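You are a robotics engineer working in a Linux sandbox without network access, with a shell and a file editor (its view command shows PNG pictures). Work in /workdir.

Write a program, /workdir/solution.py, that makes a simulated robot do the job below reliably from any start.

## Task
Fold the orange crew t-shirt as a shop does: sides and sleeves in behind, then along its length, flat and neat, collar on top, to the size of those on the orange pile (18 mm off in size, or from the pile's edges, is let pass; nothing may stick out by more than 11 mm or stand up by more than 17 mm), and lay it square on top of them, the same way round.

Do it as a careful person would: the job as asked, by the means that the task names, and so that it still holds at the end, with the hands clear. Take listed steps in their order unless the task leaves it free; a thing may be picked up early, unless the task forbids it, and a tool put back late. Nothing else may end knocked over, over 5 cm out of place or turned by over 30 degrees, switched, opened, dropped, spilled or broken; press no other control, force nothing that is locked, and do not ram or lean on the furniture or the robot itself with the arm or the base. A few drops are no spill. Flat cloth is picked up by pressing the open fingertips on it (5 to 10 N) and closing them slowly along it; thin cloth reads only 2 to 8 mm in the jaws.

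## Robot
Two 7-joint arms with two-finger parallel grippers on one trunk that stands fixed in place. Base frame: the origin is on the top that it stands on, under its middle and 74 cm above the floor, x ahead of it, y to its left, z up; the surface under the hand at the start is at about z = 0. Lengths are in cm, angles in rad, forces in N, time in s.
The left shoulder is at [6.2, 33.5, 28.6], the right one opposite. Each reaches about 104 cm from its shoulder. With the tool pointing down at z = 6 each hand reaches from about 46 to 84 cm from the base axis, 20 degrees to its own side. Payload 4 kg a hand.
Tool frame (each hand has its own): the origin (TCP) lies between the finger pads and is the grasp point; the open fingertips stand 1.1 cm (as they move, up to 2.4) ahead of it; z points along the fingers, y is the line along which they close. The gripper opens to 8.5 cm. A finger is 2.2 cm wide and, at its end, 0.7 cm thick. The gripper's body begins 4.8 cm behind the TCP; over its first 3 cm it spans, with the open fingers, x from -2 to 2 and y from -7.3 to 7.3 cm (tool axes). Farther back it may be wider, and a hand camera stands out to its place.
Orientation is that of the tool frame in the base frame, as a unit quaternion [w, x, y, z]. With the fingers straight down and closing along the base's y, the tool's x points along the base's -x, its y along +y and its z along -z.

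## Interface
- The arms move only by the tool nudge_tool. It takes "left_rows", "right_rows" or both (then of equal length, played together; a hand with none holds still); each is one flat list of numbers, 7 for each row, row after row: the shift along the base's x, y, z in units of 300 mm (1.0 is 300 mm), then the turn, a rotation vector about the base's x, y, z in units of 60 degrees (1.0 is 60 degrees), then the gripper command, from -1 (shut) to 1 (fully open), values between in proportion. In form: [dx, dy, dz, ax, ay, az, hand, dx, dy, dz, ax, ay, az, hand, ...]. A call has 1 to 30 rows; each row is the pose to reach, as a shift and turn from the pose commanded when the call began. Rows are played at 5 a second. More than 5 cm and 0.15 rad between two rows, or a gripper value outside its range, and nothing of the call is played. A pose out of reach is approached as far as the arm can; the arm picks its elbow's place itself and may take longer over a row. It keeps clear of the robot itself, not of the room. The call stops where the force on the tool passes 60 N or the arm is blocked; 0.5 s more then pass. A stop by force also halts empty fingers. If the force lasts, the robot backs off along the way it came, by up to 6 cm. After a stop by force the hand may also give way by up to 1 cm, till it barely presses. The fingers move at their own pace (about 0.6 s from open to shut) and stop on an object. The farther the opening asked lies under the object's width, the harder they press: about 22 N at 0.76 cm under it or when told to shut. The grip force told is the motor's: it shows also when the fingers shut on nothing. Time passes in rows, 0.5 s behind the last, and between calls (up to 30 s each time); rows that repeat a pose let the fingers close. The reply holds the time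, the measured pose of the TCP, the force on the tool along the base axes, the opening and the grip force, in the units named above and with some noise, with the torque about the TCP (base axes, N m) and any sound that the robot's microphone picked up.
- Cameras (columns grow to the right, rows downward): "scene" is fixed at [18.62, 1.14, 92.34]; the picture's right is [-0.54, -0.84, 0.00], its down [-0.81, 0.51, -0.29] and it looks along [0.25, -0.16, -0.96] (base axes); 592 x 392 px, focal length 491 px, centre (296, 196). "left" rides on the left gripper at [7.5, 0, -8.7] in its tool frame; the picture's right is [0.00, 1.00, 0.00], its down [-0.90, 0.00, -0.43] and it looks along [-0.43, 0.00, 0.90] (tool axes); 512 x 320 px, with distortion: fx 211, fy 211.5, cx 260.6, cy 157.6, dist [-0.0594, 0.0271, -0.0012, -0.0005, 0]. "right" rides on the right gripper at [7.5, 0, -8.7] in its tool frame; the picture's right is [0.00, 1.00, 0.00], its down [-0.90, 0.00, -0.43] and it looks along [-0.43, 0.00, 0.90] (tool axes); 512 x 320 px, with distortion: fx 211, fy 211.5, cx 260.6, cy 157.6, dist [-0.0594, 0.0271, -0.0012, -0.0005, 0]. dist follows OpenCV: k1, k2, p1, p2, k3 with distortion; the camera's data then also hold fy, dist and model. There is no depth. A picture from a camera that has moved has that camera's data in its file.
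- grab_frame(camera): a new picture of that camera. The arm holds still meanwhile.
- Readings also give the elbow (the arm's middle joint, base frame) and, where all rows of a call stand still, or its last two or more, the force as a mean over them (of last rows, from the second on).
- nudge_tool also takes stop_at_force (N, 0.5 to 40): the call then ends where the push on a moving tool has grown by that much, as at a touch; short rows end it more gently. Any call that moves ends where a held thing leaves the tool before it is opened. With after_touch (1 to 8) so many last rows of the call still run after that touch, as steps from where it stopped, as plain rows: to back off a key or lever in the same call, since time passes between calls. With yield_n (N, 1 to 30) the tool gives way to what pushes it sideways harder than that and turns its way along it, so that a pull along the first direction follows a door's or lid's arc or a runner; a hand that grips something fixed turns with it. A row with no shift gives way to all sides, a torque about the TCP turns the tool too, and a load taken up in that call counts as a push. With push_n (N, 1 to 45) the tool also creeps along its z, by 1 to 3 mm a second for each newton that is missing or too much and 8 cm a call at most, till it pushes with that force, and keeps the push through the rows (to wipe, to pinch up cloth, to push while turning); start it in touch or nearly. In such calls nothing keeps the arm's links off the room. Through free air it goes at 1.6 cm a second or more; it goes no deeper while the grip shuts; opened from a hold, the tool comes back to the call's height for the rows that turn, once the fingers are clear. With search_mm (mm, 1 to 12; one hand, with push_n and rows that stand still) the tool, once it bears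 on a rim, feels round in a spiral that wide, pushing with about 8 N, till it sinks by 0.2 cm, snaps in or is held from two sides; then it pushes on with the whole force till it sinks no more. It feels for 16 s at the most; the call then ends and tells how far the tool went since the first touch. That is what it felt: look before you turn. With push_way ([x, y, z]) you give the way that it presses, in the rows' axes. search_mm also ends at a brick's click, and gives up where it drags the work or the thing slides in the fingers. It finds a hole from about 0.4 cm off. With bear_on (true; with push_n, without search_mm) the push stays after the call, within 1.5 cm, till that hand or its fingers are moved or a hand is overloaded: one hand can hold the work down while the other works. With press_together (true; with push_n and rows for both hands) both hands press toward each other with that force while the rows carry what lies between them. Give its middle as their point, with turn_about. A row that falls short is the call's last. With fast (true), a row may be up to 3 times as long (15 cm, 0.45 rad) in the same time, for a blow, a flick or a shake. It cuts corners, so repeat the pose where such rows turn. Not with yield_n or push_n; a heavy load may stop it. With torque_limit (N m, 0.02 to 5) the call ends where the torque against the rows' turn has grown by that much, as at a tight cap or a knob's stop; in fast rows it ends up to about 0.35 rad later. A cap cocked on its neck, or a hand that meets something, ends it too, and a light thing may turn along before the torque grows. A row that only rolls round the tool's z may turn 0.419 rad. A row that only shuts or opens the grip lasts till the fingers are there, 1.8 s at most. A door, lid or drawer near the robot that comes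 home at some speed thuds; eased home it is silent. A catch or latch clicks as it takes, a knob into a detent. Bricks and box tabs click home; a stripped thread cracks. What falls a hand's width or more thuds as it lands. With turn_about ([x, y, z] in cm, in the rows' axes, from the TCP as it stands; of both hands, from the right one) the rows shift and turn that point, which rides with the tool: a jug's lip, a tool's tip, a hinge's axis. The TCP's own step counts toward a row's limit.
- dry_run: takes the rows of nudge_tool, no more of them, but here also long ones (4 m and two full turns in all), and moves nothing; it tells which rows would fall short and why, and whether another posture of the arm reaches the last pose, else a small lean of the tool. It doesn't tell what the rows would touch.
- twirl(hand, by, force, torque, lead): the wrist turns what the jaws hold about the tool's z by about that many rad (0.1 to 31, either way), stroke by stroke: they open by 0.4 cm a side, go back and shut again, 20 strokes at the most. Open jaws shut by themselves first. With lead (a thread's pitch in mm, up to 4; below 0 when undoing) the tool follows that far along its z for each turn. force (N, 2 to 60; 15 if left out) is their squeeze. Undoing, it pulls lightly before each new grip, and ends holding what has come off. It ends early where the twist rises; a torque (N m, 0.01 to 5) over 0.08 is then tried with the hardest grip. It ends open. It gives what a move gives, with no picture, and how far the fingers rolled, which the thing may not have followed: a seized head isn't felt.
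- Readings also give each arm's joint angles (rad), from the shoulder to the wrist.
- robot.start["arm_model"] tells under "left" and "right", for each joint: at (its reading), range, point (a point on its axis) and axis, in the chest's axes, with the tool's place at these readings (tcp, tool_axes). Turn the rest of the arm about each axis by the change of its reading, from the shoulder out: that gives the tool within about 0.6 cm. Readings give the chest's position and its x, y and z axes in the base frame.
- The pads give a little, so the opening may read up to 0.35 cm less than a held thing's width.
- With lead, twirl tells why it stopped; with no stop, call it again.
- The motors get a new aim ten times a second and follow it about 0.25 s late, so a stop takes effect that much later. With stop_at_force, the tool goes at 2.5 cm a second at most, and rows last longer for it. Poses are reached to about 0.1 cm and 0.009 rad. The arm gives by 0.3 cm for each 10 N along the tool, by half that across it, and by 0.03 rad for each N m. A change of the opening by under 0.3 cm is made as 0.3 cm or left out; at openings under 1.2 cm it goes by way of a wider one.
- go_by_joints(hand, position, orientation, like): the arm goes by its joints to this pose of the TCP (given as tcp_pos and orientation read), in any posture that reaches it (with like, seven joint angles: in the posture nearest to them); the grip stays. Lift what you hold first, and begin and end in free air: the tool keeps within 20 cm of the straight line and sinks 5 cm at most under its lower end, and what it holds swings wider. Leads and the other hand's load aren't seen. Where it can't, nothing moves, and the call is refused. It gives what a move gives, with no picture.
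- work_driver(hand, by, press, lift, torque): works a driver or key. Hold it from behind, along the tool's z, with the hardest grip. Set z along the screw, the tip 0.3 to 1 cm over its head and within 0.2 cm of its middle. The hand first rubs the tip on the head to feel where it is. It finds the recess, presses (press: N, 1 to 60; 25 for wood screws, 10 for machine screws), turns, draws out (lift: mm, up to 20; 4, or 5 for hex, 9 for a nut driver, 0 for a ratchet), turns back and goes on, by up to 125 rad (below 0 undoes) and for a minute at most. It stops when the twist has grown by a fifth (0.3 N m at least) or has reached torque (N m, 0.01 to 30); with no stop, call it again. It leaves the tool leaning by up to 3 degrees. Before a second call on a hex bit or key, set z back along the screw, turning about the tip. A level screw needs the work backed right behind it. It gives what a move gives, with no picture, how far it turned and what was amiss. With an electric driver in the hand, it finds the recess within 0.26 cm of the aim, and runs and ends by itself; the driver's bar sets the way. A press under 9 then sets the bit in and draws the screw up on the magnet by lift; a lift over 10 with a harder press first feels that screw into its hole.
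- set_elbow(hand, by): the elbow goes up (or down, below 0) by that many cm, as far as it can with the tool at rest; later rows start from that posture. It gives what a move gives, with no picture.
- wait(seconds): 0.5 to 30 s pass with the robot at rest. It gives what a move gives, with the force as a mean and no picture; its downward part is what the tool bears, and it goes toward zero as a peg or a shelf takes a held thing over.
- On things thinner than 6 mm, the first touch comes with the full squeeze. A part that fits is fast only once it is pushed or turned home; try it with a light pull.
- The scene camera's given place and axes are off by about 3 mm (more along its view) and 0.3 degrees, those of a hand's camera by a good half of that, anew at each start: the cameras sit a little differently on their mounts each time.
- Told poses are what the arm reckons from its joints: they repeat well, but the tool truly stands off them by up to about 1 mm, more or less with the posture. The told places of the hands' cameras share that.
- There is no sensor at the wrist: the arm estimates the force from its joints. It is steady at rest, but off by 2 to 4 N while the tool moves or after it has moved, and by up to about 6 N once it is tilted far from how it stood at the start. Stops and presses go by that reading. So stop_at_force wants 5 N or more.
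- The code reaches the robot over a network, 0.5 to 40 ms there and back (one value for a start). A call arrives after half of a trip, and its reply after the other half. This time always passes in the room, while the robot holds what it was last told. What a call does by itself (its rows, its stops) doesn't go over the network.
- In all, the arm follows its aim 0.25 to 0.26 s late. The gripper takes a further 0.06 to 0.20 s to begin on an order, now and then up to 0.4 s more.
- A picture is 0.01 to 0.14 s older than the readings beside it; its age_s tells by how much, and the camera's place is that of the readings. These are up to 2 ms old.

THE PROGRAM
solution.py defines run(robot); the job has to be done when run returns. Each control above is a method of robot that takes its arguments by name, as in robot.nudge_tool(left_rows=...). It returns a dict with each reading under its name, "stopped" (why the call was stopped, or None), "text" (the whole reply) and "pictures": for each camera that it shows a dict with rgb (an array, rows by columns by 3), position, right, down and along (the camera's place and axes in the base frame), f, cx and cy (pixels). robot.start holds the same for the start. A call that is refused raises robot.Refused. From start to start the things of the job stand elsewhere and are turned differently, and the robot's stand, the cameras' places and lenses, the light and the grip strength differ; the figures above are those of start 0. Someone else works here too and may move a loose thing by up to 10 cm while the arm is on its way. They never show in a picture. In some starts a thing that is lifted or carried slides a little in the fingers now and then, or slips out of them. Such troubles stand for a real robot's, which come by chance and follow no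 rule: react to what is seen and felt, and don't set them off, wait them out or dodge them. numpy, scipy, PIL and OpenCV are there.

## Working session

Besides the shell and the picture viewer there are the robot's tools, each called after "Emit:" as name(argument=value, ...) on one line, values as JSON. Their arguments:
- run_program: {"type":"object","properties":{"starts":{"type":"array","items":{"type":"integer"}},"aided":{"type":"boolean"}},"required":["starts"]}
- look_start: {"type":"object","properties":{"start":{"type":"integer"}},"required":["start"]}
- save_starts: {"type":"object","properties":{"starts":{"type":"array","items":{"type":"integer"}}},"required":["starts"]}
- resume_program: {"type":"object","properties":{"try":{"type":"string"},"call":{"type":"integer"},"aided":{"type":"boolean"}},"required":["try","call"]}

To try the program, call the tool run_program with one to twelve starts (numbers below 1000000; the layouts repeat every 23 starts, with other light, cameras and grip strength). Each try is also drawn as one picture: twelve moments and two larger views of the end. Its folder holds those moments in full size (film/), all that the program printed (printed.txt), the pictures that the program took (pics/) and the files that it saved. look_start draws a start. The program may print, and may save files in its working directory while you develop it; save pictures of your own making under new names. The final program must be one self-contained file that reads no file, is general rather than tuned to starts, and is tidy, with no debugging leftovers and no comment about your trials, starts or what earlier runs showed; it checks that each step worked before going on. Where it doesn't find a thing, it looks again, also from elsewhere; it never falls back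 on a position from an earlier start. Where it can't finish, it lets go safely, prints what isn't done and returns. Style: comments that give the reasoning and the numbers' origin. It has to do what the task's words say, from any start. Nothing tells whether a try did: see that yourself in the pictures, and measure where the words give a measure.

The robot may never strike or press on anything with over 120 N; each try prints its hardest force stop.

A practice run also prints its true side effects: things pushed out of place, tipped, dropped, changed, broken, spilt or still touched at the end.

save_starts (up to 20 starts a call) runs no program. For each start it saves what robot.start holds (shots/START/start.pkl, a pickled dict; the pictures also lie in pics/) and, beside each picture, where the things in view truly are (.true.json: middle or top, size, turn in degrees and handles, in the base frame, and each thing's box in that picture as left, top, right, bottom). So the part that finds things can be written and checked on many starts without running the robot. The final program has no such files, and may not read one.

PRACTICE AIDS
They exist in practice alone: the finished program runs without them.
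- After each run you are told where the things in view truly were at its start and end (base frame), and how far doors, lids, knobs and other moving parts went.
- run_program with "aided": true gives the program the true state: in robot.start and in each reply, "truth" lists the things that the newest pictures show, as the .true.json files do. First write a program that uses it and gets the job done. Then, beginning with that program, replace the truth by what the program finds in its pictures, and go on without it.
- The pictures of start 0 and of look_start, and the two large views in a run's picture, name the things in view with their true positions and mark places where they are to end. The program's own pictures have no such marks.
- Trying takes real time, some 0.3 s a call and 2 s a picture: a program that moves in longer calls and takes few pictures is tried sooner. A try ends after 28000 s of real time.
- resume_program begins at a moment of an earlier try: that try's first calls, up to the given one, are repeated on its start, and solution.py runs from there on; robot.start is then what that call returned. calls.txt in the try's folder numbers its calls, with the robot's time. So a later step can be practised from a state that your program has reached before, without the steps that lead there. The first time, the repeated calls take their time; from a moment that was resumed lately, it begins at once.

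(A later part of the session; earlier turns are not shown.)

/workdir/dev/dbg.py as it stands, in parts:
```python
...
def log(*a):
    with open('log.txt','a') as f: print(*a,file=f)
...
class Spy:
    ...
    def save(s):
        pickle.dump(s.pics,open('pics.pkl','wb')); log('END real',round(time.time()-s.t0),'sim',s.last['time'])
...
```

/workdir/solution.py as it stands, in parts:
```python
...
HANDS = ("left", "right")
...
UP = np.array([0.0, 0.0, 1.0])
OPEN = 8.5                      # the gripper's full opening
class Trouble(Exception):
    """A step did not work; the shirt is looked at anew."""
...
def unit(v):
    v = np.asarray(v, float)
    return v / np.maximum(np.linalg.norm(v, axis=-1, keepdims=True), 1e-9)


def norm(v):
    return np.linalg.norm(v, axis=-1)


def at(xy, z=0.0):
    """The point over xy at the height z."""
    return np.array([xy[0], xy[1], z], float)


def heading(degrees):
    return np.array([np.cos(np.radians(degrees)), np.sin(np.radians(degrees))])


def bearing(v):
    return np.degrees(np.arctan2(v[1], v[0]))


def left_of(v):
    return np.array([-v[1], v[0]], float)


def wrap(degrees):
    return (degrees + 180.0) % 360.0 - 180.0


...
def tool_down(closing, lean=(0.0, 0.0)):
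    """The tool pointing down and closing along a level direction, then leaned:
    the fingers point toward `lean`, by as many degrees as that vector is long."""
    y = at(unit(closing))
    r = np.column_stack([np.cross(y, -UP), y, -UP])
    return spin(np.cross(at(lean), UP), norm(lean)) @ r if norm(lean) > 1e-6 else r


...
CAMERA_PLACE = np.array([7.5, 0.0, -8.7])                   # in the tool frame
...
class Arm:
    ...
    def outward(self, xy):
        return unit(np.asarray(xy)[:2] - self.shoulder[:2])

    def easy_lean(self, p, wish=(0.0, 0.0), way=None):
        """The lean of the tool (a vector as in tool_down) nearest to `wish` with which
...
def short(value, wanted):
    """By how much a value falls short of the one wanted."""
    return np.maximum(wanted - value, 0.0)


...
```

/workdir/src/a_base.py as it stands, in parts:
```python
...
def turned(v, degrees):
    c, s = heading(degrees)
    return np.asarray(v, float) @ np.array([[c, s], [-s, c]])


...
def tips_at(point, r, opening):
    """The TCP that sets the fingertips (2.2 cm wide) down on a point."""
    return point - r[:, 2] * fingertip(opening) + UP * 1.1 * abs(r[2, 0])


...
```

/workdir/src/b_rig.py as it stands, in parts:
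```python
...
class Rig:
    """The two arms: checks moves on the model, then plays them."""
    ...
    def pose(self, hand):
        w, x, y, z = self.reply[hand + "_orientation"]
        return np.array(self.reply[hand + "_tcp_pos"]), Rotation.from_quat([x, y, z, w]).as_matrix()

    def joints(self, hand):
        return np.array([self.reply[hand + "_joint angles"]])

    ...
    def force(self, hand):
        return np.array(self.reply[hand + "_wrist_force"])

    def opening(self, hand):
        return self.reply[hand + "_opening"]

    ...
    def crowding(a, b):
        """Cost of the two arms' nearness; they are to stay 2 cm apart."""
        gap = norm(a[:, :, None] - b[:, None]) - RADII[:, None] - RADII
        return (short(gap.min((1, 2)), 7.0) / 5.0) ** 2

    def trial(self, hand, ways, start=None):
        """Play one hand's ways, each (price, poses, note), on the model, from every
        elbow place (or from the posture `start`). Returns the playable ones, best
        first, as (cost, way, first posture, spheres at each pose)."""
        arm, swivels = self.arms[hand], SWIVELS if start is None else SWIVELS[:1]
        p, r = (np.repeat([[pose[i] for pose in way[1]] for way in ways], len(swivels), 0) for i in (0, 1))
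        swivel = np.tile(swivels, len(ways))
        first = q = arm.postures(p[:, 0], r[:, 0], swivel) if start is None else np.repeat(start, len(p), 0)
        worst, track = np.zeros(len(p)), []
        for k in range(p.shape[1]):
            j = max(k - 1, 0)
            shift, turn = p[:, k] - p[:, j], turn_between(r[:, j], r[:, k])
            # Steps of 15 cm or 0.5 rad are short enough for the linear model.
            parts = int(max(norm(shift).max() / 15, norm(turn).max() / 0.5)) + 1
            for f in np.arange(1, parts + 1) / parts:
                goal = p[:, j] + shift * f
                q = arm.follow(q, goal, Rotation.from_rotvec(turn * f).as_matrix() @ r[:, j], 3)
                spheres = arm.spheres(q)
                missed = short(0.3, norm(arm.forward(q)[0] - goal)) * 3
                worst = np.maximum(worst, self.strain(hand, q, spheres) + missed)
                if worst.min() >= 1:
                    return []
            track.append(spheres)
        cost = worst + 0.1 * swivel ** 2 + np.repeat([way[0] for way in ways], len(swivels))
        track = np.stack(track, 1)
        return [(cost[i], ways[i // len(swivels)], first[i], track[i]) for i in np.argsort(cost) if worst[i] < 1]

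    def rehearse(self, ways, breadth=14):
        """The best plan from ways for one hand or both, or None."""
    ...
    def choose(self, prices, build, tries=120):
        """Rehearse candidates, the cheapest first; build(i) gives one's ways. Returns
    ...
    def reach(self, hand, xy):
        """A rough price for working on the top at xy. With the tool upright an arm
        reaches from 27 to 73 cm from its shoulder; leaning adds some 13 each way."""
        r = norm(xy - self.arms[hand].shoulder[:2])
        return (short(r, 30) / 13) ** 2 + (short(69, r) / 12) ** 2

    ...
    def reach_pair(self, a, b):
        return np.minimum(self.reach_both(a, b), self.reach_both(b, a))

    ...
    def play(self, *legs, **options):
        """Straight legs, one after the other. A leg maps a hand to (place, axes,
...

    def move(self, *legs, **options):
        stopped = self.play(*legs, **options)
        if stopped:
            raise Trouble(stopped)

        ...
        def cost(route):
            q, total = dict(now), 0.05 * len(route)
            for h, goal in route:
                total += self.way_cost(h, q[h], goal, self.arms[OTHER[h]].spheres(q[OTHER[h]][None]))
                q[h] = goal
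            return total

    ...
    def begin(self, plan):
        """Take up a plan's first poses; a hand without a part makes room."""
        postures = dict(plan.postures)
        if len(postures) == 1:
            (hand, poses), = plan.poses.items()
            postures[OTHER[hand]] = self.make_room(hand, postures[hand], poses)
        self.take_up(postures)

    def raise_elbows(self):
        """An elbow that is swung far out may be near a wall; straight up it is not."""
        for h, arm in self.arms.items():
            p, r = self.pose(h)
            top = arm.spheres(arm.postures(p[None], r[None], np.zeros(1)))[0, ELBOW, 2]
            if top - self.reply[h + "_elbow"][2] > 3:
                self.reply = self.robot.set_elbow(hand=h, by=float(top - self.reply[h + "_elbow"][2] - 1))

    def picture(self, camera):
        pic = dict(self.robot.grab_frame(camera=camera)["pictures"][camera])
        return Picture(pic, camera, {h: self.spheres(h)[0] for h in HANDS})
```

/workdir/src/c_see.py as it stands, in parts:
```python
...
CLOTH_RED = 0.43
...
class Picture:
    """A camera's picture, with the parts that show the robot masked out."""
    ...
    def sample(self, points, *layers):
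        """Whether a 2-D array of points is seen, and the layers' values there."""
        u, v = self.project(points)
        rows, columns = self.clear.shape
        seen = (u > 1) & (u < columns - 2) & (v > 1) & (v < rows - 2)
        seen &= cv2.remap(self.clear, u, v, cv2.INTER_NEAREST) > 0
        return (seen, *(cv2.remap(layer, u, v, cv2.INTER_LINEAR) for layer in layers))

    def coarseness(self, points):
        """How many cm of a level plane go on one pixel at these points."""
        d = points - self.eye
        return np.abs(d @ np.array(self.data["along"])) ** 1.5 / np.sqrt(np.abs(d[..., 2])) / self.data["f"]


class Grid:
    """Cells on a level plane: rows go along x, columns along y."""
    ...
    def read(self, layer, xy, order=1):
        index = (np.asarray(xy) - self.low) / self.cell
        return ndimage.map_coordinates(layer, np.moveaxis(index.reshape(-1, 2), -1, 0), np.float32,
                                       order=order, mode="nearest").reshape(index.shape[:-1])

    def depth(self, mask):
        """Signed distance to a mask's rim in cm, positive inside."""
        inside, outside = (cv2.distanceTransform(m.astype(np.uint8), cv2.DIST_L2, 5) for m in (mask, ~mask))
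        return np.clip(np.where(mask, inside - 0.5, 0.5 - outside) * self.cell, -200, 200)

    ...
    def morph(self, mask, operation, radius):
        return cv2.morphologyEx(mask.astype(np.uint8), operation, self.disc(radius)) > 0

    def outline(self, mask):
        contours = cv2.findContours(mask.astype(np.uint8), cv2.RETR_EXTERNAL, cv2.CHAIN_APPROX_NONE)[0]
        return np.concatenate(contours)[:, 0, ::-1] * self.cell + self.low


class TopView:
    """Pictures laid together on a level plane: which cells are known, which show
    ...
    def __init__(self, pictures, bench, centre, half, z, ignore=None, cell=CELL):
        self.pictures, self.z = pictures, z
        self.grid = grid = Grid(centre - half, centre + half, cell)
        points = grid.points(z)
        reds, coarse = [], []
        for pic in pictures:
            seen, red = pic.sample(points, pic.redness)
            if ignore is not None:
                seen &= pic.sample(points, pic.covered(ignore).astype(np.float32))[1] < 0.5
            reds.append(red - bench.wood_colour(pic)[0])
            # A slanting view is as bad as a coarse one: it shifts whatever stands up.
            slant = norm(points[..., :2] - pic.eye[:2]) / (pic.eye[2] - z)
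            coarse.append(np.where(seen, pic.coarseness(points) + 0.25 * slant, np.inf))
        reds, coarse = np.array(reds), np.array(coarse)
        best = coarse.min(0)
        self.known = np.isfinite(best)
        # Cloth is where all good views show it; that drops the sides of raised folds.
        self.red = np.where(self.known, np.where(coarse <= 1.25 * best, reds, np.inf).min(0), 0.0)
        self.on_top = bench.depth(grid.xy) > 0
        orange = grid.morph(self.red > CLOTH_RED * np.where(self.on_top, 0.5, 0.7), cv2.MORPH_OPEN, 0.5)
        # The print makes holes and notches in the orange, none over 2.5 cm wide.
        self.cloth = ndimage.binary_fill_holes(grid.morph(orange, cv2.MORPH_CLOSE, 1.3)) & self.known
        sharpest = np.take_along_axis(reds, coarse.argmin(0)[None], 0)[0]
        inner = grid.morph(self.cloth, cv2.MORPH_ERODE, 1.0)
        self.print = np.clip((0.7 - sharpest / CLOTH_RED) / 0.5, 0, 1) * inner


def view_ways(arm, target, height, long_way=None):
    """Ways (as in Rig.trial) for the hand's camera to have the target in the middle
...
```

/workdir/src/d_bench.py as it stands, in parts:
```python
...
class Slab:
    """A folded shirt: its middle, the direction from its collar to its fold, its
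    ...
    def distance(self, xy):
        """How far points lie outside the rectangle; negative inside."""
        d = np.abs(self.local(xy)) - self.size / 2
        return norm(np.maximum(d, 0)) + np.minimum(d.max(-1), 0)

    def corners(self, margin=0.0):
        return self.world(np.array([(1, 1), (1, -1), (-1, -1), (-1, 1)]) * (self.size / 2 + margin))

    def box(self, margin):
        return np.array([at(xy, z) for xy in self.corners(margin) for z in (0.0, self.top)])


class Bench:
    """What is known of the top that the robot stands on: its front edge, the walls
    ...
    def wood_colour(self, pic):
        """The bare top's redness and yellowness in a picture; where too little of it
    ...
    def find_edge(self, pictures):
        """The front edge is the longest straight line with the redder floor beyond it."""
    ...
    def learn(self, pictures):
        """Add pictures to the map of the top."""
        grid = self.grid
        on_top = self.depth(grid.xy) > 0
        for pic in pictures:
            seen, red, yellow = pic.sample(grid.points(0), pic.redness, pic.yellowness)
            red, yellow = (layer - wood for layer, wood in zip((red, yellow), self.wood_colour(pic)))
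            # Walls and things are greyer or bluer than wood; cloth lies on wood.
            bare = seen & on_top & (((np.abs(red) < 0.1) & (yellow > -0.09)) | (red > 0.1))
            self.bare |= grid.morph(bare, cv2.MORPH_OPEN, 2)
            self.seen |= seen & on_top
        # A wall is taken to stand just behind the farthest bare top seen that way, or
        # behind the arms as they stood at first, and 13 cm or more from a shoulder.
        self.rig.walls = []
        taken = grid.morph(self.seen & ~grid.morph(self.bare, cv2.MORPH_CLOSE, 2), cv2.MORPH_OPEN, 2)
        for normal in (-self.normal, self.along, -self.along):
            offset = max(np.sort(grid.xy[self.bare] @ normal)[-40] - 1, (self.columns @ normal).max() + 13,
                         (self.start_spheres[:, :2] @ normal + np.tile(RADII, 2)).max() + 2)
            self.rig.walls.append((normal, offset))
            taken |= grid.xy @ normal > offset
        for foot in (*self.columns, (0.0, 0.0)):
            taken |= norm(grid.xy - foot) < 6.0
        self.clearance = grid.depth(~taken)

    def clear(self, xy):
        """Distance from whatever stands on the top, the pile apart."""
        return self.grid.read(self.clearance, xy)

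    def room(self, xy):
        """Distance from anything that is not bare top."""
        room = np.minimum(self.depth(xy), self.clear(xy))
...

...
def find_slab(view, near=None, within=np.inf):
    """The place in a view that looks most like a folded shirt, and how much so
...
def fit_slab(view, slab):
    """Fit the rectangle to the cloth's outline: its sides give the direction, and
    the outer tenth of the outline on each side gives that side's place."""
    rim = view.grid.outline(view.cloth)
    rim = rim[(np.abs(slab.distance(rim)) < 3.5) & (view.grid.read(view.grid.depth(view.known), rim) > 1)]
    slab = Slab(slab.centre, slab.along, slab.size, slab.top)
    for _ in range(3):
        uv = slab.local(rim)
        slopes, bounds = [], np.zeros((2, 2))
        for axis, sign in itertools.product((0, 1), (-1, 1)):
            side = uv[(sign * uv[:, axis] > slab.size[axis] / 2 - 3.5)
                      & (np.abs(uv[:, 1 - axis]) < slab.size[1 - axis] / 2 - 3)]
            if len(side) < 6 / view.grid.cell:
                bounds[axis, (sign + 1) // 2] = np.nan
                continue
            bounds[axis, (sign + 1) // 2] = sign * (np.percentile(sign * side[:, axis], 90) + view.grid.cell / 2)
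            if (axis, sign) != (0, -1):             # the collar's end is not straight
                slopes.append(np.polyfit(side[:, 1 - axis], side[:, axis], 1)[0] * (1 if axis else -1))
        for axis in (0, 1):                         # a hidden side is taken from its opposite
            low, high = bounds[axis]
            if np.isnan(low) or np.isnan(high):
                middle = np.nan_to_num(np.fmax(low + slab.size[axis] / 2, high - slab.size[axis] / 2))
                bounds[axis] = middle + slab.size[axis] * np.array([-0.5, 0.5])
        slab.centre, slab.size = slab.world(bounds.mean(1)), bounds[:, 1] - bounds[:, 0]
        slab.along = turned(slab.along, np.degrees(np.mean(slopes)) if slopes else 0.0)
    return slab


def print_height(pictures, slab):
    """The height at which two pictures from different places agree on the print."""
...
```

View /workdir/dev/v.png

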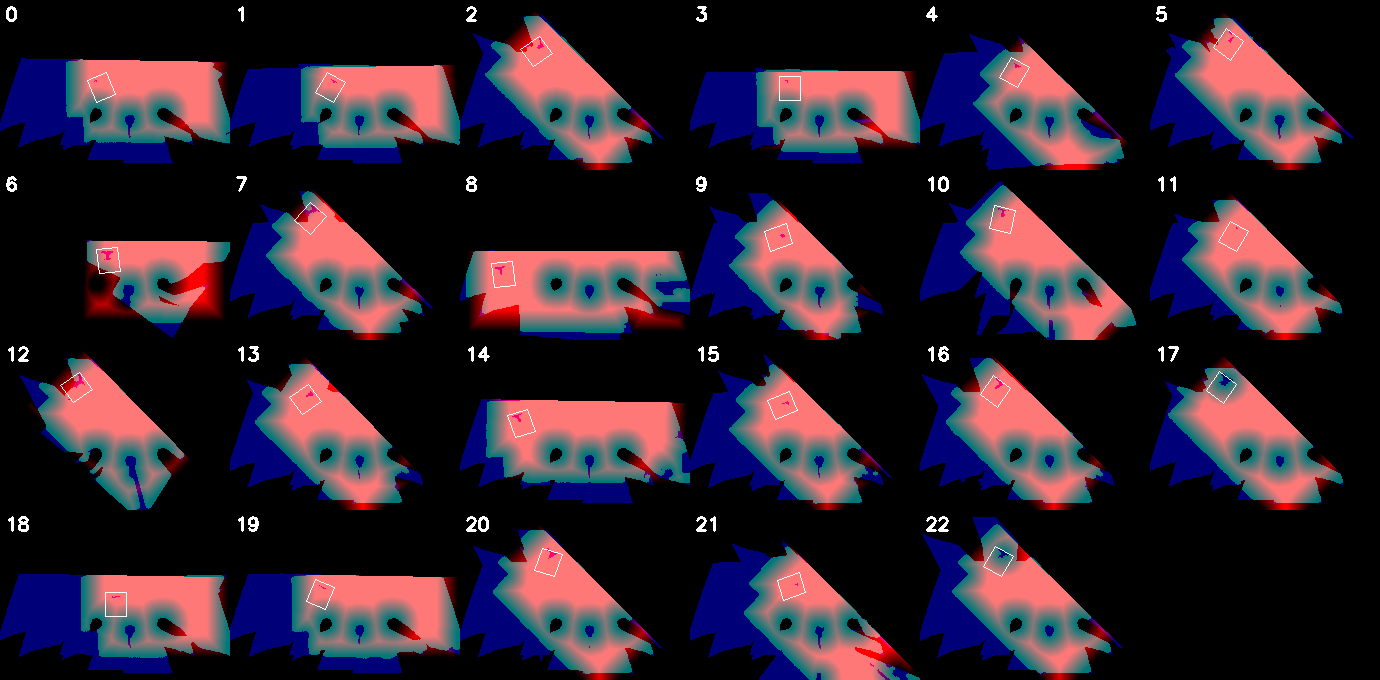

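```bash
cd /workdir && python3 - <<'E'
s=open('src/d_bench.py').read()
s=s.replace('''            bare = seen & on_top & (((np.abs(red) < 0.1) & (yellow > -0.09)) | (red > 0.1))
''','''            cloth = ndimage.binary_fill_holes(grid.morph(seen & (red > 0.1), cv2.MORPH_CLOSE, 2))
            bare = seen & on_top & (((np.abs(red) < 0.1) & (yellow > -0.09)) | cloth)
''')
s=s.replace('''    rim = view.grid.outline(view.cloth)
    rim = rim[(np.abs(slab.distance(rim)) < 3.5) & (view.grid.read(view.grid.depth(view.known), rim) > 1)]
''','''    body = view.grid.morph(view.orange | (slab.distance(view.grid.xy) < -2.5), cv2.MORPH_OPEN, 0.5)
    rim = view.grid.outline(view.grid.piece(body, slab.centre))
    rim = rim[(np.abs(slab.distance(rim)) < 3.5) & (view.grid.read(view.grid.depth(view.known), rim) > 1)]
''')
open('src/d_bench.py','w').write(s)
s=open('src/c_see.py').read()
s=s.replace('''    def outline(self''','''    def piece(self, mask, xy):
        """The connected part of a mask that lies nearest to a point."""
        labels = ndimage.label(mask)[0]
        return labels == labels.flat[np.where(mask, norm(self.xy - xy), np.inf).argmin()]

    def outline(self''')
s=s.replace("        orange = grid.morph(self.red","        self.orange = grid.morph(self.red").replace("grid.morph(orange,","grid.morph(self.orange,")
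s=s.replace('''            coarse.append(np.where(seen, pic.coarseness(points) + 0.25 * slant, np.inf))''','''            unsure = 0.0 if pic.camera in HANDS else 0.15       # the scene camera is the worse mounted
            coarse.append(np.where(seen, pic.coarseness(points) + 0.25 * slant + unsure, np.inf))''')
open('src/c_see.py','w').write(s)
s=open('src/b_rig.py').read()
s=s.replace('''        track = np.stack(track, 1)
        return [(cost[i], ways[i // len(swivels)], first[i], track[i]) for i in np.argsort(cost) if worst[i] < 1]
''','''        cost = np.where(worst < 1, cost + 0.02 * np.abs(first - self.joints(hand)).max(1), np.inf)
        rank = cost.reshape(len(ways), -1).argsort(1).argsort(1).ravel()    # of each way, the three best
        track = np.stack(track, 1)
        return [(cost[i], ways[i // len(swivels)], first[i], track[i])
                for i in np.argsort(cost) if worst[i] < 1 and rank[i] < 3]
''')
s=s.replace('''    def move(self, *legs, **options):''','''    def withdraw(self, *legs):
        """Move hands that are meant to be empty: cloth leaving them is no fault."""
        for leg in legs:
            stopped = self.play(leg)
            if stopped and "left the tool" in stopped:
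                stopped = self.play(leg)
            if stopped:
                raise Trouble(stopped)

    def move(self, *legs, **options):''')
open('src/b_rig.py','w').write(s)
E
cat > src/e_shirt.py <<'E'


# ----------------------------------------------------------------- the shirt

# The shirt as measured lying flat: u runs from the hem to the collar, v across.
HEM, TIP, NECK = np.array([0.0, 17.7]), np.array([38.4, 26.5]), np.array([47.7, 5.6])
HALF_OUTLINE = np.array([HEM, (31.0, 17.25), (30.8, 21.1), TIP, (43.3, 14.5), NECK, (46.8, 2.5)])
OUTLINE = np.concatenate([HALF_OUTLINE, HALF_OUTLINE[::-1] * [1, -1]])
MIRROR = np.array([1.0, -1.0])
DIAGONAL = norm(TIP - HEM * MIRROR)


def inside(polygon, points):
    """Signed distance of points to a polygon's rim, positive inside."""
    contour = polygon.astype(np.float32)
    return np.array([cv2.pointPolygonTest(contour, (float(x), float(y)), True)
                     for x, y in points.reshape(-1, 2)]).reshape(points.shape[:-1])


def spread_over(polygon, step=6.0):
    """Points evenly over a polygon, with its corners."""
    points = Grid(polygon.min(0) + 1, polygon.max(0), step).xy.reshape(-1, 2)
    return np.concatenate([points[inside(polygon, points) > 0], polygon])


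def behind(points, first, second):
    """Points of the shirt as they lie behind two held ones (on its +v side): along
    the line from the second to the first, from its middle, and back from it."""
    t, d = unit(first - second), points - (first + second) / 2
    return np.stack([d @ t, -d @ left_of(t)], -1)


class Cloth:
    """The shirt in a view: its cells, and those points of its outline that are a
    true edge on the bare top, each with the way that points out of the cloth."""

    def __init__(self, view, bench):
        self.view, grid = view, view.grid
        cloth = view.cloth & (bench.depth(grid.xy) > -4)
        by_pile = bench.pile.distance(grid.xy)
        # Cloth on both sides of the pile may be one piece that lies across it.
        labels, count = ndimage.label(cloth | (~view.known & (by_pile < 5)))
        areas = np.bincount(labels[cloth], minlength=count + 1) * grid.cell ** 2
        self.area = areas.max()
        if self.area < 100:             # even a tight heap covers twice that
            raise Trouble("the shirt is not in sight")
        self.mask = cloth & (labels == areas.argmax())
        self.mask &= grid.morph(grid.morph(self.mask, cv2.MORPH_OPEN, 1.0), cv2.MORPH_DILATE, 4.0)
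        self.centre = grid.xy[self.mask].mean(0)
        self.depth = grid.depth(self.mask)
        self.sure = view.known & (bench.depth(grid.xy) > 0.5)
        self.sure[[0, -1]] = self.sure[:, [0, -1]] = False
        rim = grid.outline(self.mask)
        true_edge = grid.read(grid.depth(self.sure), rim) > 0.7
        cut_off = ~true_edge & (bench.depth(rim) > 2) & (bench.pile.distance(rim) > 5)
        self.unseen = cut_off.sum() * grid.cell
        self.rim = rim[true_edge]
        # Within 5 cm of an edge point: where the cloth's weight lies, and its share,
        # which is a half on a straight edge and less at a corner.
        disc = grid.disc(5.0).astype(np.float32)
        share, *middle = (grid.read(cv2.filter2D((self.mask * layer).astype(np.float32), -1, disc / disc.sum()), self.rim)
                          for layer in (1.0, grid.xy[..., 0], grid.xy[..., 1]))
        self.share = share
        self.out = unit(self.rim - np.column_stack(middle) / share[:, None])
        self.print_area = (view.print * self.mask).sum() * grid.cell ** 2
E
cat > src/f_hands.py <<'E'


# ------------------------------------------------------------ handling cloth

HOVER = 9.0                     # fingertips over the cloth before a pinch


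class Hold:
    """A pinch at a point of the cloth's edge, `out` pointing off the cloth.

    Without `across`, one fingertip is set down `bite` inside the edge and stays
    there, while the other sweeps the edge up against it. With it, both are set
    down `bite` inside and close along that direction, raising a small ridge.
    `swings` are turns of the closing line that do as well, `splay` a lean to keep
    two hands apart, `support` the height of what the cloth lies on."""

    def __init__(self, point, out, bite=3.0, opening=5.0, across=None, swings=(0,), splay=(0.0, 0.0), support=0.0):
        self.point, self.out, self.across = np.array(point), unit(out), across
        self.bite, self.opening, self.swings, self.splay, self.support = bite, opening, swings, np.array(splay), support

    def closing(self, swing):
        return turned(self.out if self.across is None else self.across, swing)

    def spots(self, swing):
        """The middle between the fingertips when they touch down, and when shut."""
        if self.across is not None:
            return (self.point - self.out * self.bite,) * 2
        shut = self.point - self.closing(swing) * (self.bite - 0.2)
        return shut + self.closing(swing) * (self.opening / 2 - 0.2), shut


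class Hands:
    """Looking at cloth, pinching it, and laying it down."""

    def __init__(self, robot):
        self.rig = Rig(robot)
        self.bench = Bench(self.rig)

    # Looking

    def pictures_of(self, centre, long_way, height=58.0, apart=12.0):
        """Pictures of a place from both hands, side by side over it; from one, where
        there is no room for both."""
        rig = self.rig
        left = long_way * np.sign(long_way[1] + 1e-6) * apart
        plan = rig.rehearse({h: view_ways(rig.arms[h], centre + side * left, height, long_way)
                             for h, side in zip(HANDS, (1, -1))}, breadth=90)
        if plan is None:
            return [self.picture_of(centre, height, long_way)]
        rig.begin(plan)
        pictures = [rig.picture(h) for h in HANDS]
        self.bench.learn(pictures)
        return pictures

    def picture_of(self, centre, height, long_way=None, offset=None):
        """One hand's picture of a place, from straight above it or `offset` aside."""
        rig = self.rig

        def ways(i):
            found = view_ways(rig.arms[HANDS[i]], centre, height, long_way)
            if offset is not None:
                found = [(norm((p + r @ CAMERA_PLACE)[:2] - centre - offset) / 15, [(p, r)], None)
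                         for _, [(p, r)], _ in found]
            return {HANDS[i]: found}

        i, plan = rig.choose([0.2 * rig.reach(h, centre) for h in HANDS], ways)
        rig.begin(plan)
        picture = rig.picture(HANDS[i])
        self.bench.learn([picture])
        return picture

    # Pinching

    def pinch_ways(self, hand, hold):
        """The ways (as in Rig.trial) in which a hand can take a hold. The tool leans
        only about its closing line, so that both fingertips touch."""
        arm, ways = self.rig.arms[hand], []
        for swing, flip in itertools.product(hold.swings, (1, -1)):
            closing, (spot, _) = hold.closing(swing), hold.spots(swing)
            fingers = spot + np.outer((1, -1), closing) * (hold.opening / 2 + 0.4)
            if hold.support == 0 and self.bench.room(fingers).min() < 0.7:
                continue
            lean = arm.easy_lean(at(spot, hold.support + 2), hold.splay, left_of(closing), 32)
            r = tool_down(closing * flip, lean)
            p = tips_at(at(spot, hold.support), r, hold.opening)
            ways.append((abs(swing) / 150 + norm(lean - hold.splay) / 150, [(p + UP * HOVER, r), (p, r)], (swing, flip)))
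        return ways

    def carry_pose(self, hand, p, closing, wish=(0.0, 0.0), way=None, limit=60):
        """The tool at p, leaning as little off `wish` as the arm's reach allows."""
        arm = self.rig.arms[hand]
        lean = arm.easy_lean(p, np.array(wish)) if way is None else arm.easy_lean(
            p, arm.easy_lean(p, np.array(wish), way, limit), None, 24)
        return p, tool_down(closing, lean)

    def check_edge(self, hand, hold):
        """See from close above that the edge is still where it was, and aim at it anew."""
        picture = self.rig.picture(hand)
        steps = np.arange(-4.5, 4.6, 0.15)
        xy = hold.point + steps[:, None, None] * hold.out + np.linspace(-0.6, 0.6, 5)[:, None] * left_of(hold.out)
        seen, red = picture.sample(np.concatenate([xy, np.full((*xy.shape[:2], 1), 0.6)], -1), picture.redness)
        seen = seen.all(1)
        if seen[np.abs(steps) < 1.5].all():
            cloth = np.median(red, 1) - self.bench.wood_colour(picture)[0] > CLOTH_RED / 2
            edges = steps[:-1][cloth[:-1] & ~cloth[1:] & seen[:-1] & seen[1:]] + 0.075
            if len(edges) == 0 or np.abs(edges).min() > 3.0:
                raise Trouble("the cloth is no longer where it was seen")
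            hold.point = hold.point + hold.out * edges[np.abs(edges).argmin()]

    def pinch(self, plan, holds, check=True):
        """Take the holds (one for each hand of the plan)."""
        rig = self.rig
        rig.begin(plan)
        for h, hold in holds.items():
            if check:
                self.check_edge(h, hold)
        down = {h: tips_at(at(hold.spots(plan.notes[h][0])[0], hold.support), rig.aim[h][1], hold.opening)
                for h, hold in holds.items()}
        rig.move({h: (down[h] + UP * 4, None, holds[h].opening) for h in holds} | {"rows": 3},
                 {h: (down[h] + UP * 1.2,) for h in holds}, {h: (down[h] + UP * 0.15,) for h in holds} | {"rows": 2})
        # The arm gives by 0.4 cm for 10 N: where it stands now is the cloth's level, and
        # 0.25 cm under that presses with 6 N. The tips grow longer as they close.
        rig.move({h: (tips_at(at(hold.spots(plan.notes[h][0])[1], hold.support + rig.pose(h)[0][2] - down[h][2] - 0.3),
                              rig.aim[h][1], 0.0), None, 0.0) for h, hold in holds.items()} | {"rows": 5})
        self.check_grip(holds)

    def check_grip(self, hands):
        if any(self.rig.opening(h) < 0.12 for h in hands):      # cloth reads 0.2 cm or more
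            raise Trouble("the fingers hold no cloth")

    def stretch(self, most, step):
        """Draw the hands apart until the cloth between them is taut: beyond that
        its pull grows by 2 N for each cm."""
        rig, slack = self.rig, np.inf
        way = unit(rig.aim["left"][0] - rig.aim["right"][0])
        while norm(rig.aim["left"][0] - rig.aim["right"][0]) < most:
            rig.move({h: (rig.aim[h][0] + way * side * step / 2,) for h, side in zip(HANDS, (1, -1))})
            pull = (rig.force("right") - rig.force("left")) @ way / 2
            slack = min(slack, pull, 1.0)
            if pull > max(slack, -1.0) + 2.5:
                break
        self.check_grip(HANDS)
        return norm(rig.aim["left"][0] - rig.aim["right"][0])

    def let_go(self, legs):
        """Open a little while drawing off along the first leg, which leaves the cloth
        lying flat; open fully on the way up."""
        rig = self.rig
        first, *rest = legs
        rig.withdraw({h: (rig.aim[h][0] + (p - rig.aim[h][0]) * 0.25, None, 4.0) for h, (p, r) in first.items()} | {"rows": 3},
                     first, *({h: (*pose, OPEN) for h, pose in leg.items()} for leg in rest))

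    # Laying

    def places(self):
        """Candidates for where a lay ends and which way it draws: two arrays."""
        xy = self.bench.grid.xy[::4, ::4].reshape(-1, 2)
        xy = xy[(self.bench.room(xy) > 1) & (np.minimum(*(self.rig.reach(h, xy) for h in HANDS)) < 2)]
        ways = heading(bearing(self.bench.normal) + np.arange(0, 360, 15))
        return np.repeat(xy, len(ways), 0), np.tile(ways, (len(xy), 1))

    def lay(self, holds, sides, hang, span, judge, extra=7.0, step=1.0, spots=None):
        """Lift the shirt by one hold or two, `span` apart when taut, until it hangs
        free by its length `hang`; then draw it down onto the top so that it trails
        out flat behind the hands, by `extra` more than it needs.

        It is drawn to the left (side 1) or right (-1) of the line from the second
        hold to the first. judge(put) prices the place, where put(points) tells where
        points given as (along that line, behind it) would lie. Returns that put."""
        rig, bench = self.rig, self.bench
        ends, ways = spots or self.places()
        count = len(ends)
        options = []
        for hands, side in itertools.product(itertools.permutations(HANDS, len(holds)), sides):
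            pinches = {h: list({id(way): way for _, way, _, _ in rig.trial(h, found)}.values()) if found else []
                       for h, found in ((h, self.pinch_ways(h, hold)) for h, hold in zip(hands, holds))}
            if all(pinches.values()):
                options.append((hands, side, pinches))
        offsets = np.array([0.0] if len(holds) == 1 else [span / 2, -span / 2])

        def placer(i, side):
            def put(points):
                a, b = np.moveaxis(np.asarray(points, float), -1, 0)
                return (ends[i][..., None, :] - side * a[:, None] * left_of(ways[i])[..., None, :]
                        - b[:, None] * ways[i][..., None, :])
            return put

        def turn_of(i, side):
            return wrap(bearing(-side * left_of(ways[i])) - bearing(holds[0].point - holds[1].point))

        prices, judged = [], {}
        for hands, side, pinches in options:
            put = placer(slice(None), side)
            if side not in judged:
                # While it hangs and trails it must not catch on anything, and it should
                # be over the top, lest it slip and fall to the floor.
                swept = put([(a, b) for a in np.linspace(-span / 2 - 4, span / 2 + 4, 7)
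                             for b in np.linspace(0.4, 1, 4) * (hang + extra)])
                judged[side] = (judge(put) + short(bench.clear(swept), 1).mean(1)
                                + short(bench.depth(swept), 0).mean(1) / (2 if span == 0 else 10))
            low, high = put([(a, 0) for a in offsets]), put([(a, hang + extra) for a in offsets])
            price = judged[side].copy()
            for k, h in enumerate(hands):
                away = norm(high[:, k] - rig.arms[h].shoulder[:2])
                price += rig.reach(h, low[:, k]) + (short(away, 22) / 12) ** 2 + (short(70, away) / 14) ** 2
            if len(hands) == 2:
                line = unit(low[:, hands.index("left")] - low[:, hands.index("right")])
                price += (short(line[:, 1], 0.3) / 0.6) ** 2 + (turn_of(slice(None), side) / 130) ** 4
            prices.append(price)

        def build(index):
            (hands, side, pinches), i = options[index // count], index % count
            put, d, built = placer(i, side), ways[i], {}
            middle = np.mean([hold.point for hold in holds], 0)
            for h, hold, a in zip(hands, holds, offsets):
                arm, built[h] = rig.arms[h], []
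                # Until it is stretched the cloth is given 4 cm of slack, or what it had.
                near = np.sign(a) * min(abs(a) - 2, norm(hold.point - middle) - hold.bite / 2)
                high, midway, low, off = put([(near, hang + extra), (a, 0.42 * hang), (a, 0), (a, -4)])
                if len(holds) == 2:
                    turn = turn_of(i, side)
                    between = (middle + put([(0, hang + extra)])[0]) / 2 + turned(unit(hold.point - middle), turn / 2) * abs(near)
                    turns_at = [0, turn / 2, turn, turn, turn, turn, turn]
                else:
                    between = (hold.point + high) / 2
                    turns_at = [wrap(bearing(arm.outward(xy)) - bearing(arm.outward(hold.point)))
                                for xy in (hold.point, between, high, midway, low, low, low)]
                back = -d * (30 if len(holds) == 2 else 0)
                for price, poses, (swing, flip) in pinches[h]:
                    stops = [(at(hold.spots(swing)[1], 12), hold.splay), (at(between, 0.75 * hang), (0, 0)),
                             (at(high, hang + 4), (0, 0)), (at(midway, 0.5 * hang + 2), back / 2),
                             (at(low, 3.3), back), (at(off, 4.8), back), (at(off, 14), back / 2)]
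                    carried = [self.carry_pose(h, p, turned(hold.closing(swing) * flip, t), wish, d if span else None)
                               for (p, wish), t in zip(stops, turns_at)]
                    carried[0] = (poses[1][0] + UP * 8, poses[1][1])
                    price += short(-carried[4][1][:2, 2] @ d, 0.3 if span else -0.3) / 2
                    built[h].append((price, poses + carried, (swing, flip)))
            return built

        if not options:
            raise Trouble("the arms do not reach the holds")
        index, plan = rig.choose(np.concatenate(prices), build)
        hands, side, _ = options[index // count]
        put = placer(index % count, side)
        self.note("lay", hands, side, ends[index % count], round(bearing(ways[index % count])), round(plan.cost, 2))
        self.pinch(plan, dict(zip(hands, holds)))
        rig.move(plan.leg(2), plan.leg(3), plan.leg(4))
        self.check_grip(hands)
        wider = np.zeros(3)
        if len(hands) == 2:
            wider = at(put([(1, 0)])[0] - put([(0, 0)])[0]) * (self.stretch(span + 5, step) - 0.7 - span) / 2
        legs = [{h: (plan.poses[h][k][0] + wider * sign, plan.poses[h][k][1]) for h, sign in zip(hands, (1, -1))}
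                for k in range(5, 9)]
        rig.move(*legs[:2])
        self.check_grip(hands)
        self.let_go(legs[2:])
        return put

    def make_safe(self):
        """After a step went wrong: put down on the top what is still held, open the
        hands and raise them."""
        rig, bench = self.rig, self.bench
        rig.aim = {h: rig.pose(h) for h in HANDS}
        for h in HANDS:
            if rig.grip[h] < OPEN and rig.opening(h) < 0.12:
                rig.play({h: (rig.aim[h][0] + UP * 2, None, OPEN), "rows": 3})
        holding = [h for h in HANDS if rig.opening(h) < 3.0]
        if holding:
            middle = np.mean([rig.aim[h][0] for h in holding], 0)
            if middle[2] > 12:
                xy = bench.grid.xy.reshape(-1, 2)
                price = short(bench.room(xy), 18) + norm(xy - middle[:2]) / 8
                shift = xy[(price + sum(5 * rig.reach(h, xy + rig.aim[h][0][:2] - middle[:2]) for h in holding)).argmin()] - middle[:2]
                for z in (middle[2], 9.0):
                    rig.play({h: self.carry_pose(h, at(rig.aim[h][0][:2] + shift, z), rig.aim[h][1][:2, 1]) for h in holding})
                    shift = np.zeros(2)
        for h in HANDS:
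            p = rig.aim[h][0]
            if rig.opening(h) < OPEN - 0.5:
                rig.play({h: (p + UP * 0.5, None, OPEN), "rows": 4})
            if p[2] < 15:
                rig.play({h: self.carry_pose(h, at(p, 16), rig.aim[h][1][:2, 1])})

    def note(self, *words):
        pass
E
cat > src/g_job.py <<'E'


# ------------------------------------------------------------------- the job

class Job(Hands):
    """The steps from the heap to the pile."""

    # The bench and the pile

    def survey(self):
        """Map the bench and find the pile. Returns where the shirt seems to be."""
        rig, bench = self.rig, self.bench
        spheres = {h: rig.spheres(h)[0] for h in HANDS}
        pictures = [Picture(data, camera, spheres) for camera, data in rig.robot.start["pictures"].items()]
        bench.find_edge(pictures)
        bench.learn(pictures)
        rig.raise_elbows()
        # The middle of the strip that both hands work on, then to its left and right.
        middle = np.array([40.0, 0.0])
        middle -= bench.normal * short(bench.depth(middle), 22)
        for shift in (15, 45, -20):
            place = middle + bench.along * min(shift, rig.walls[1][1] - middle @ bench.along - 25)
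            new = self.pictures_of(place, bench.along, 58, 20)
            bench.find_edge(new)
            pictures += new
            view = TopView(pictures, bench, np.array([35.0, 15.0]), np.array([75.0, 105.0]), 3.0, cell=0.5)
            if self.measure_pile(find_slab(view)[0].centre):
                view = TopView(pictures, bench, np.array([35.0, 15.0]), np.array([75.0, 105.0]), 1.5, bench.pile.box(1.5), 0.5)
                try:
                    return Cloth(view, bench).centre
                except Trouble:
                    return middle
        raise Trouble("the pile was not found")

    def measure_pile(self, near):
        """Look at the pile from close above; at first also from aside, for its height."""
        bench = self.bench
        top = 4.0 if bench.pile is None else bench.pile.top
        for _ in range(2):
            above = self.picture_of(near, 42)
            slab, likeness = find_slab(TopView([above], bench, near, 32, top - 1), near, 15)
            if likeness > 0.7 and norm(slab.centre - near) < 6:
                break
            near = slab.centre
        if likeness < 0.7:
            return False
        if bench.pile is None:
            aside = self.picture_of(slab.centre, 42, offset=-16 * self.rig.arms[above.camera].outward(slab.centre))
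            height, agreement = print_height([above, aside], slab)
            top = height + 0.6 if agreement > 0.8 else top      # the print lies in a slight hollow
        # A folded shirt is widest about 1.7 cm under its top.
        view = TopView([above], bench, slab.centre, 22, top - 1.7)
        slab = fit_slab(view, find_slab(view, slab.centre, 4)[0])
        bench.pile = Slab(slab.centre, slab.along, slab.size, top)
        self.note("pile", slab.centre, bearing(slab.along), slab.size, top, likeness)
        return True

    def see_shirt(self, centre, long_way=None, height=58.0, name=""):
        """Find the whole shirt, looking first at `centre`."""
        bench = self.bench
        long_way = bench.along if long_way is None else long_way
        pictures, cloth = [], None
        elsewhere = iter((35, -35, 70, -70))
        while len(pictures) < 12:
            pictures += self.pictures_of(centre, long_way, height)
            under = TopView(pictures[-2:], bench, bench.pile.centre, 16, bench.pile.top - 1.7, cell=0.5)
            gone = under.known & ~under.cloth & (bench.pile.distance(under.grid.xy) < -2.5)
            if gone.sum() * 0.25 > 25 and np.mean(under.red[gone]) > -0.1:
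                self.measure_pile(bench.pile.centre)        # bare top shows there: it was moved
            try:
                cloth = Cloth(TopView(pictures, bench, centre, 55, 0.5, bench.pile.box(1.5)), bench)
            except Trouble:
                centre = centre + bench.along * next(elsewhere, 0)
                continue
            if (cloth.unseen < 4 and norm(cloth.centre - centre) < 20) or len(pictures) >= 6:
                break
            if len(pictures) >= 4:
                pictures.append(self.rig.picture("scene"))
            centre, long_way = cloth.centre, turned(long_way, 0 if len(pictures) < 4 else 60)
        if cloth is None:
            raise Trouble("the shirt was not found")
        self.show(cloth, name)
        return cloth

    def show(self, *what):
        pass

    # Spreading the shirt

    def price(self, put, area, holds, margin=2.0):
        """For a lay: the cloth's room, and the room and reach at pairs of later holds."""
        price = 4 * self.bench.crowding(put(area), margin).mean(1)
        for pair in holds:
            xy = put(pair)
            price += (self.bench.crowding(xy, 7.0).sum(1) + self.rig.reach_pair(xy[:, 0], xy[:, 1])) / len(holds)
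        return price

    def corner(self, cloth, merit):
        """A hold at the edge point with the most merit, sharp corners preferred."""
        merit = merit - 12 * cloth.share - 3 * short(self.bench.room(cloth.rim + cloth.out * 2), 1.5)
        merit -= short(1.5, np.minimum(*(self.rig.reach(h, cloth.rim) for h in HANDS))) * 5
        k = merit.argmax()
        return Hold(cloth.rim[k], cloth.out[k], swings=(0, 35, -35))

    def lay_lane(self, hold):
        """Hung by one point, the shirt's lowest point is a corner: a sleeve's tip or
        the hem's. Lay it out long, so that this corner is the far end."""
        area = [(a, b) for a in (-7, 0, 7) for b in range(0, 58, 7)]
        put = self.lay([hold], (1,), 56, 0, lambda put: self.price(put, area, [[(0, 0), (0, 55)]]), extra=2)
        return put([(0, 0), (0, 55)])

    def lay_diagonal(self, holds):
        """Hung by a hem corner and the opposite sleeve, the shirt falls into two
        halves; the other sleeve's tip hangs lowest, 35 cm, nearer to the hem corner."""
        half = DIAGONAL / 2
        area = spread_over(np.array([(half, -1), (14, 33), (-14, 33), (-half, -1)]))
        later = [[(side * half, 0), (side * 10, 35)] for side in (1, -1)]
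        put = self.lay(holds, (1, -1), 34, DIAGONAL - 6, lambda put: self.price(put, area, later), extra=4, step=1.5)
        return put([(half, 0), (-half, 0), (0, 35)])

    def lay_side(self, tip, hem, sides):
        """Hung by a sleeve and the hem corner under it, the shirt falls open."""
        outline = behind(OUTLINE, TIP, HEM)
        later = [behind(np.array([(45.0, -11.0), (0.0, -11.0)]), TIP, HEM)]
        put = self.lay([tip, hem], sides, 50, norm(TIP - HEM) - 4,
                       lambda put: self.price(put, spread_over(outline), later), extra=3)
        return put(outline)
E
cat > dev/dbg2.py <<'E'
def _note(self,*a):
    log('NOTE',*[np.round(x,1).tolist() if isinstance(x,(np.ndarray,float)) and np.size(x)>1 else (round(float(x),2) if isinstance(x,float) else x) for x in a],'cpu',round(time.process_time()))
_states=[]
def mosaic(view):
    P=view.grid.points(view.z); rgb=np.zeros((*view.grid.shape,3)); ws=np.zeros(view.grid.shape)+1e-30
    for p in view.pictures:
        seen,c=p.sample(P,p.rgb); w=seen*(unit(p.eye-P)[...,2]/norm(p.eye-P)*50)**12; rgb+=c*w[...,None]; ws+=w
    return rgb/ws[...,None]
def _show(self,cloth,name,lines=(),marks=None):
    v=cloth.view; t=self.rig.robot.truth.get('shirt'); b=self.bench
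    c=np.clip(((cloth.centre-v.grid.low)/v.grid.cell).astype(int),0,None); n=int((40 if cloth.area>620 or 'lane' in name else 22)/v.grid.cell); lo=np.maximum(c-n,0); rgb=mosaic(v)[lo[0]:c[0]+n,lo[1]:c[1]+n]
    g=Grid(v.grid.low+lo*v.grid.cell,v.grid.low+(lo+rgb.shape[:2])*v.grid.cell-1e-6,v.grid.cell)
    k=v.grid.read(np.arange(v.known.size).reshape(v.known.shape).astype('f4'),cloth.rim,0).astype(int)
    full=mosaic(v); full.reshape(-1,3)[k]=(0,255,0); rgb=full[lo[0]:c[0]+n,lo[1]:c[1]+n]
    show(g,rgb,name,(t['own_corners']+[t['neck']] if t else []) if marks is None else marks,[None][:0]+list(lines))
    log('SEE',name,'area',round(cloth.area),'print',round(cloth.print_area),'unseen',cloth.unseen,'centre',np.round(cloth.centre,1))
    spy=self.rig.robot; ids=[[i for i,(_,_,d) in enumerate(spy.pics) if d['rgb'] is p.rgb] for p in v.pictures]
    _states.append(dict(name=name,pics=[i[0] for i in ids if i],centre=(v.grid.xy[0,0]+v.grid.xy[-1,-1])/2,pile=b.pile.__dict__,normal=b.normal,offset=b.offset,clearance=b.clearance,walls=self.rig.walls,colours=dict(b.colours),truth=t,call=spy.n))
    pickle.dump(_states,open('states.pkl','wb')); pickle.dump(spy.pics,open('pics.pkl','wb'))
Job.note=_note; Job.show=_show
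E
cat > dev/exp4.py <<'E'
def body(robot):
    j=Job(robot); c=j.survey(); log('walls',[round(o) for n,o in j.rig.walls])
    cloth=j.see_shirt(c,name='heap')
    ends=j.lay_lane(j.corner(cloth,.3*norm(cloth.rim-cloth.centre)))
    for k in range(2):
        cloth=j.see_shirt(ends.mean(0),unit(ends[0]-ends[1]),name='lane')
        far=j.corner(cloth,norm(cloth.rim-ends[0])); near=j.corner(cloth,norm(cloth.rim-far.point)); log('LEN',norm(far.point-near.point))
        if k==1 or norm(far.point-near.point)>54: break
        ends=j.lay_lane(far)
    P=j.lay_diagonal([far,near])
    t=unit(P[0]-P[1]); back=unit(P[2]-P[:2].mean(0))
    cloth=j.see_shirt(P.mean(0),t,name='diag')
    tip=j.corner(cloth,cloth.rim@back); sg=np.sign((tip.point-P[2])@t); hem=j.corner(cloth,sg*cloth.rim@t)
    log('SIDE',tip.point,hem.point,norm(tip.point-hem.point))
    O=j.lay_side(tip,hem,(1,-1))
    cloth=j.see_shirt(O.mean(0),name='side')
E
cat > dev/mk.sh <<'E'
#!/bin/bash
# mk.sh exp.py : build a development solution.py
cd /workdir
cat src/[a-y]_*.py dev/dbg.py dev/dbg2.py > solution.py
for f in "$@"; do cat dev/$f >> solution.py; done
cat >> solution.py <<'X'

def run(robot):
    spy=Spy(robot)
    try: body(spy)
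    except Exception: log(traceback.format_exc())
    finally: spy.save()
X
python3 -c "import ast;ast.parse(open('solution.py').read())"
E
dev/mk.sh exp4.py
```

```text
(no output)
```

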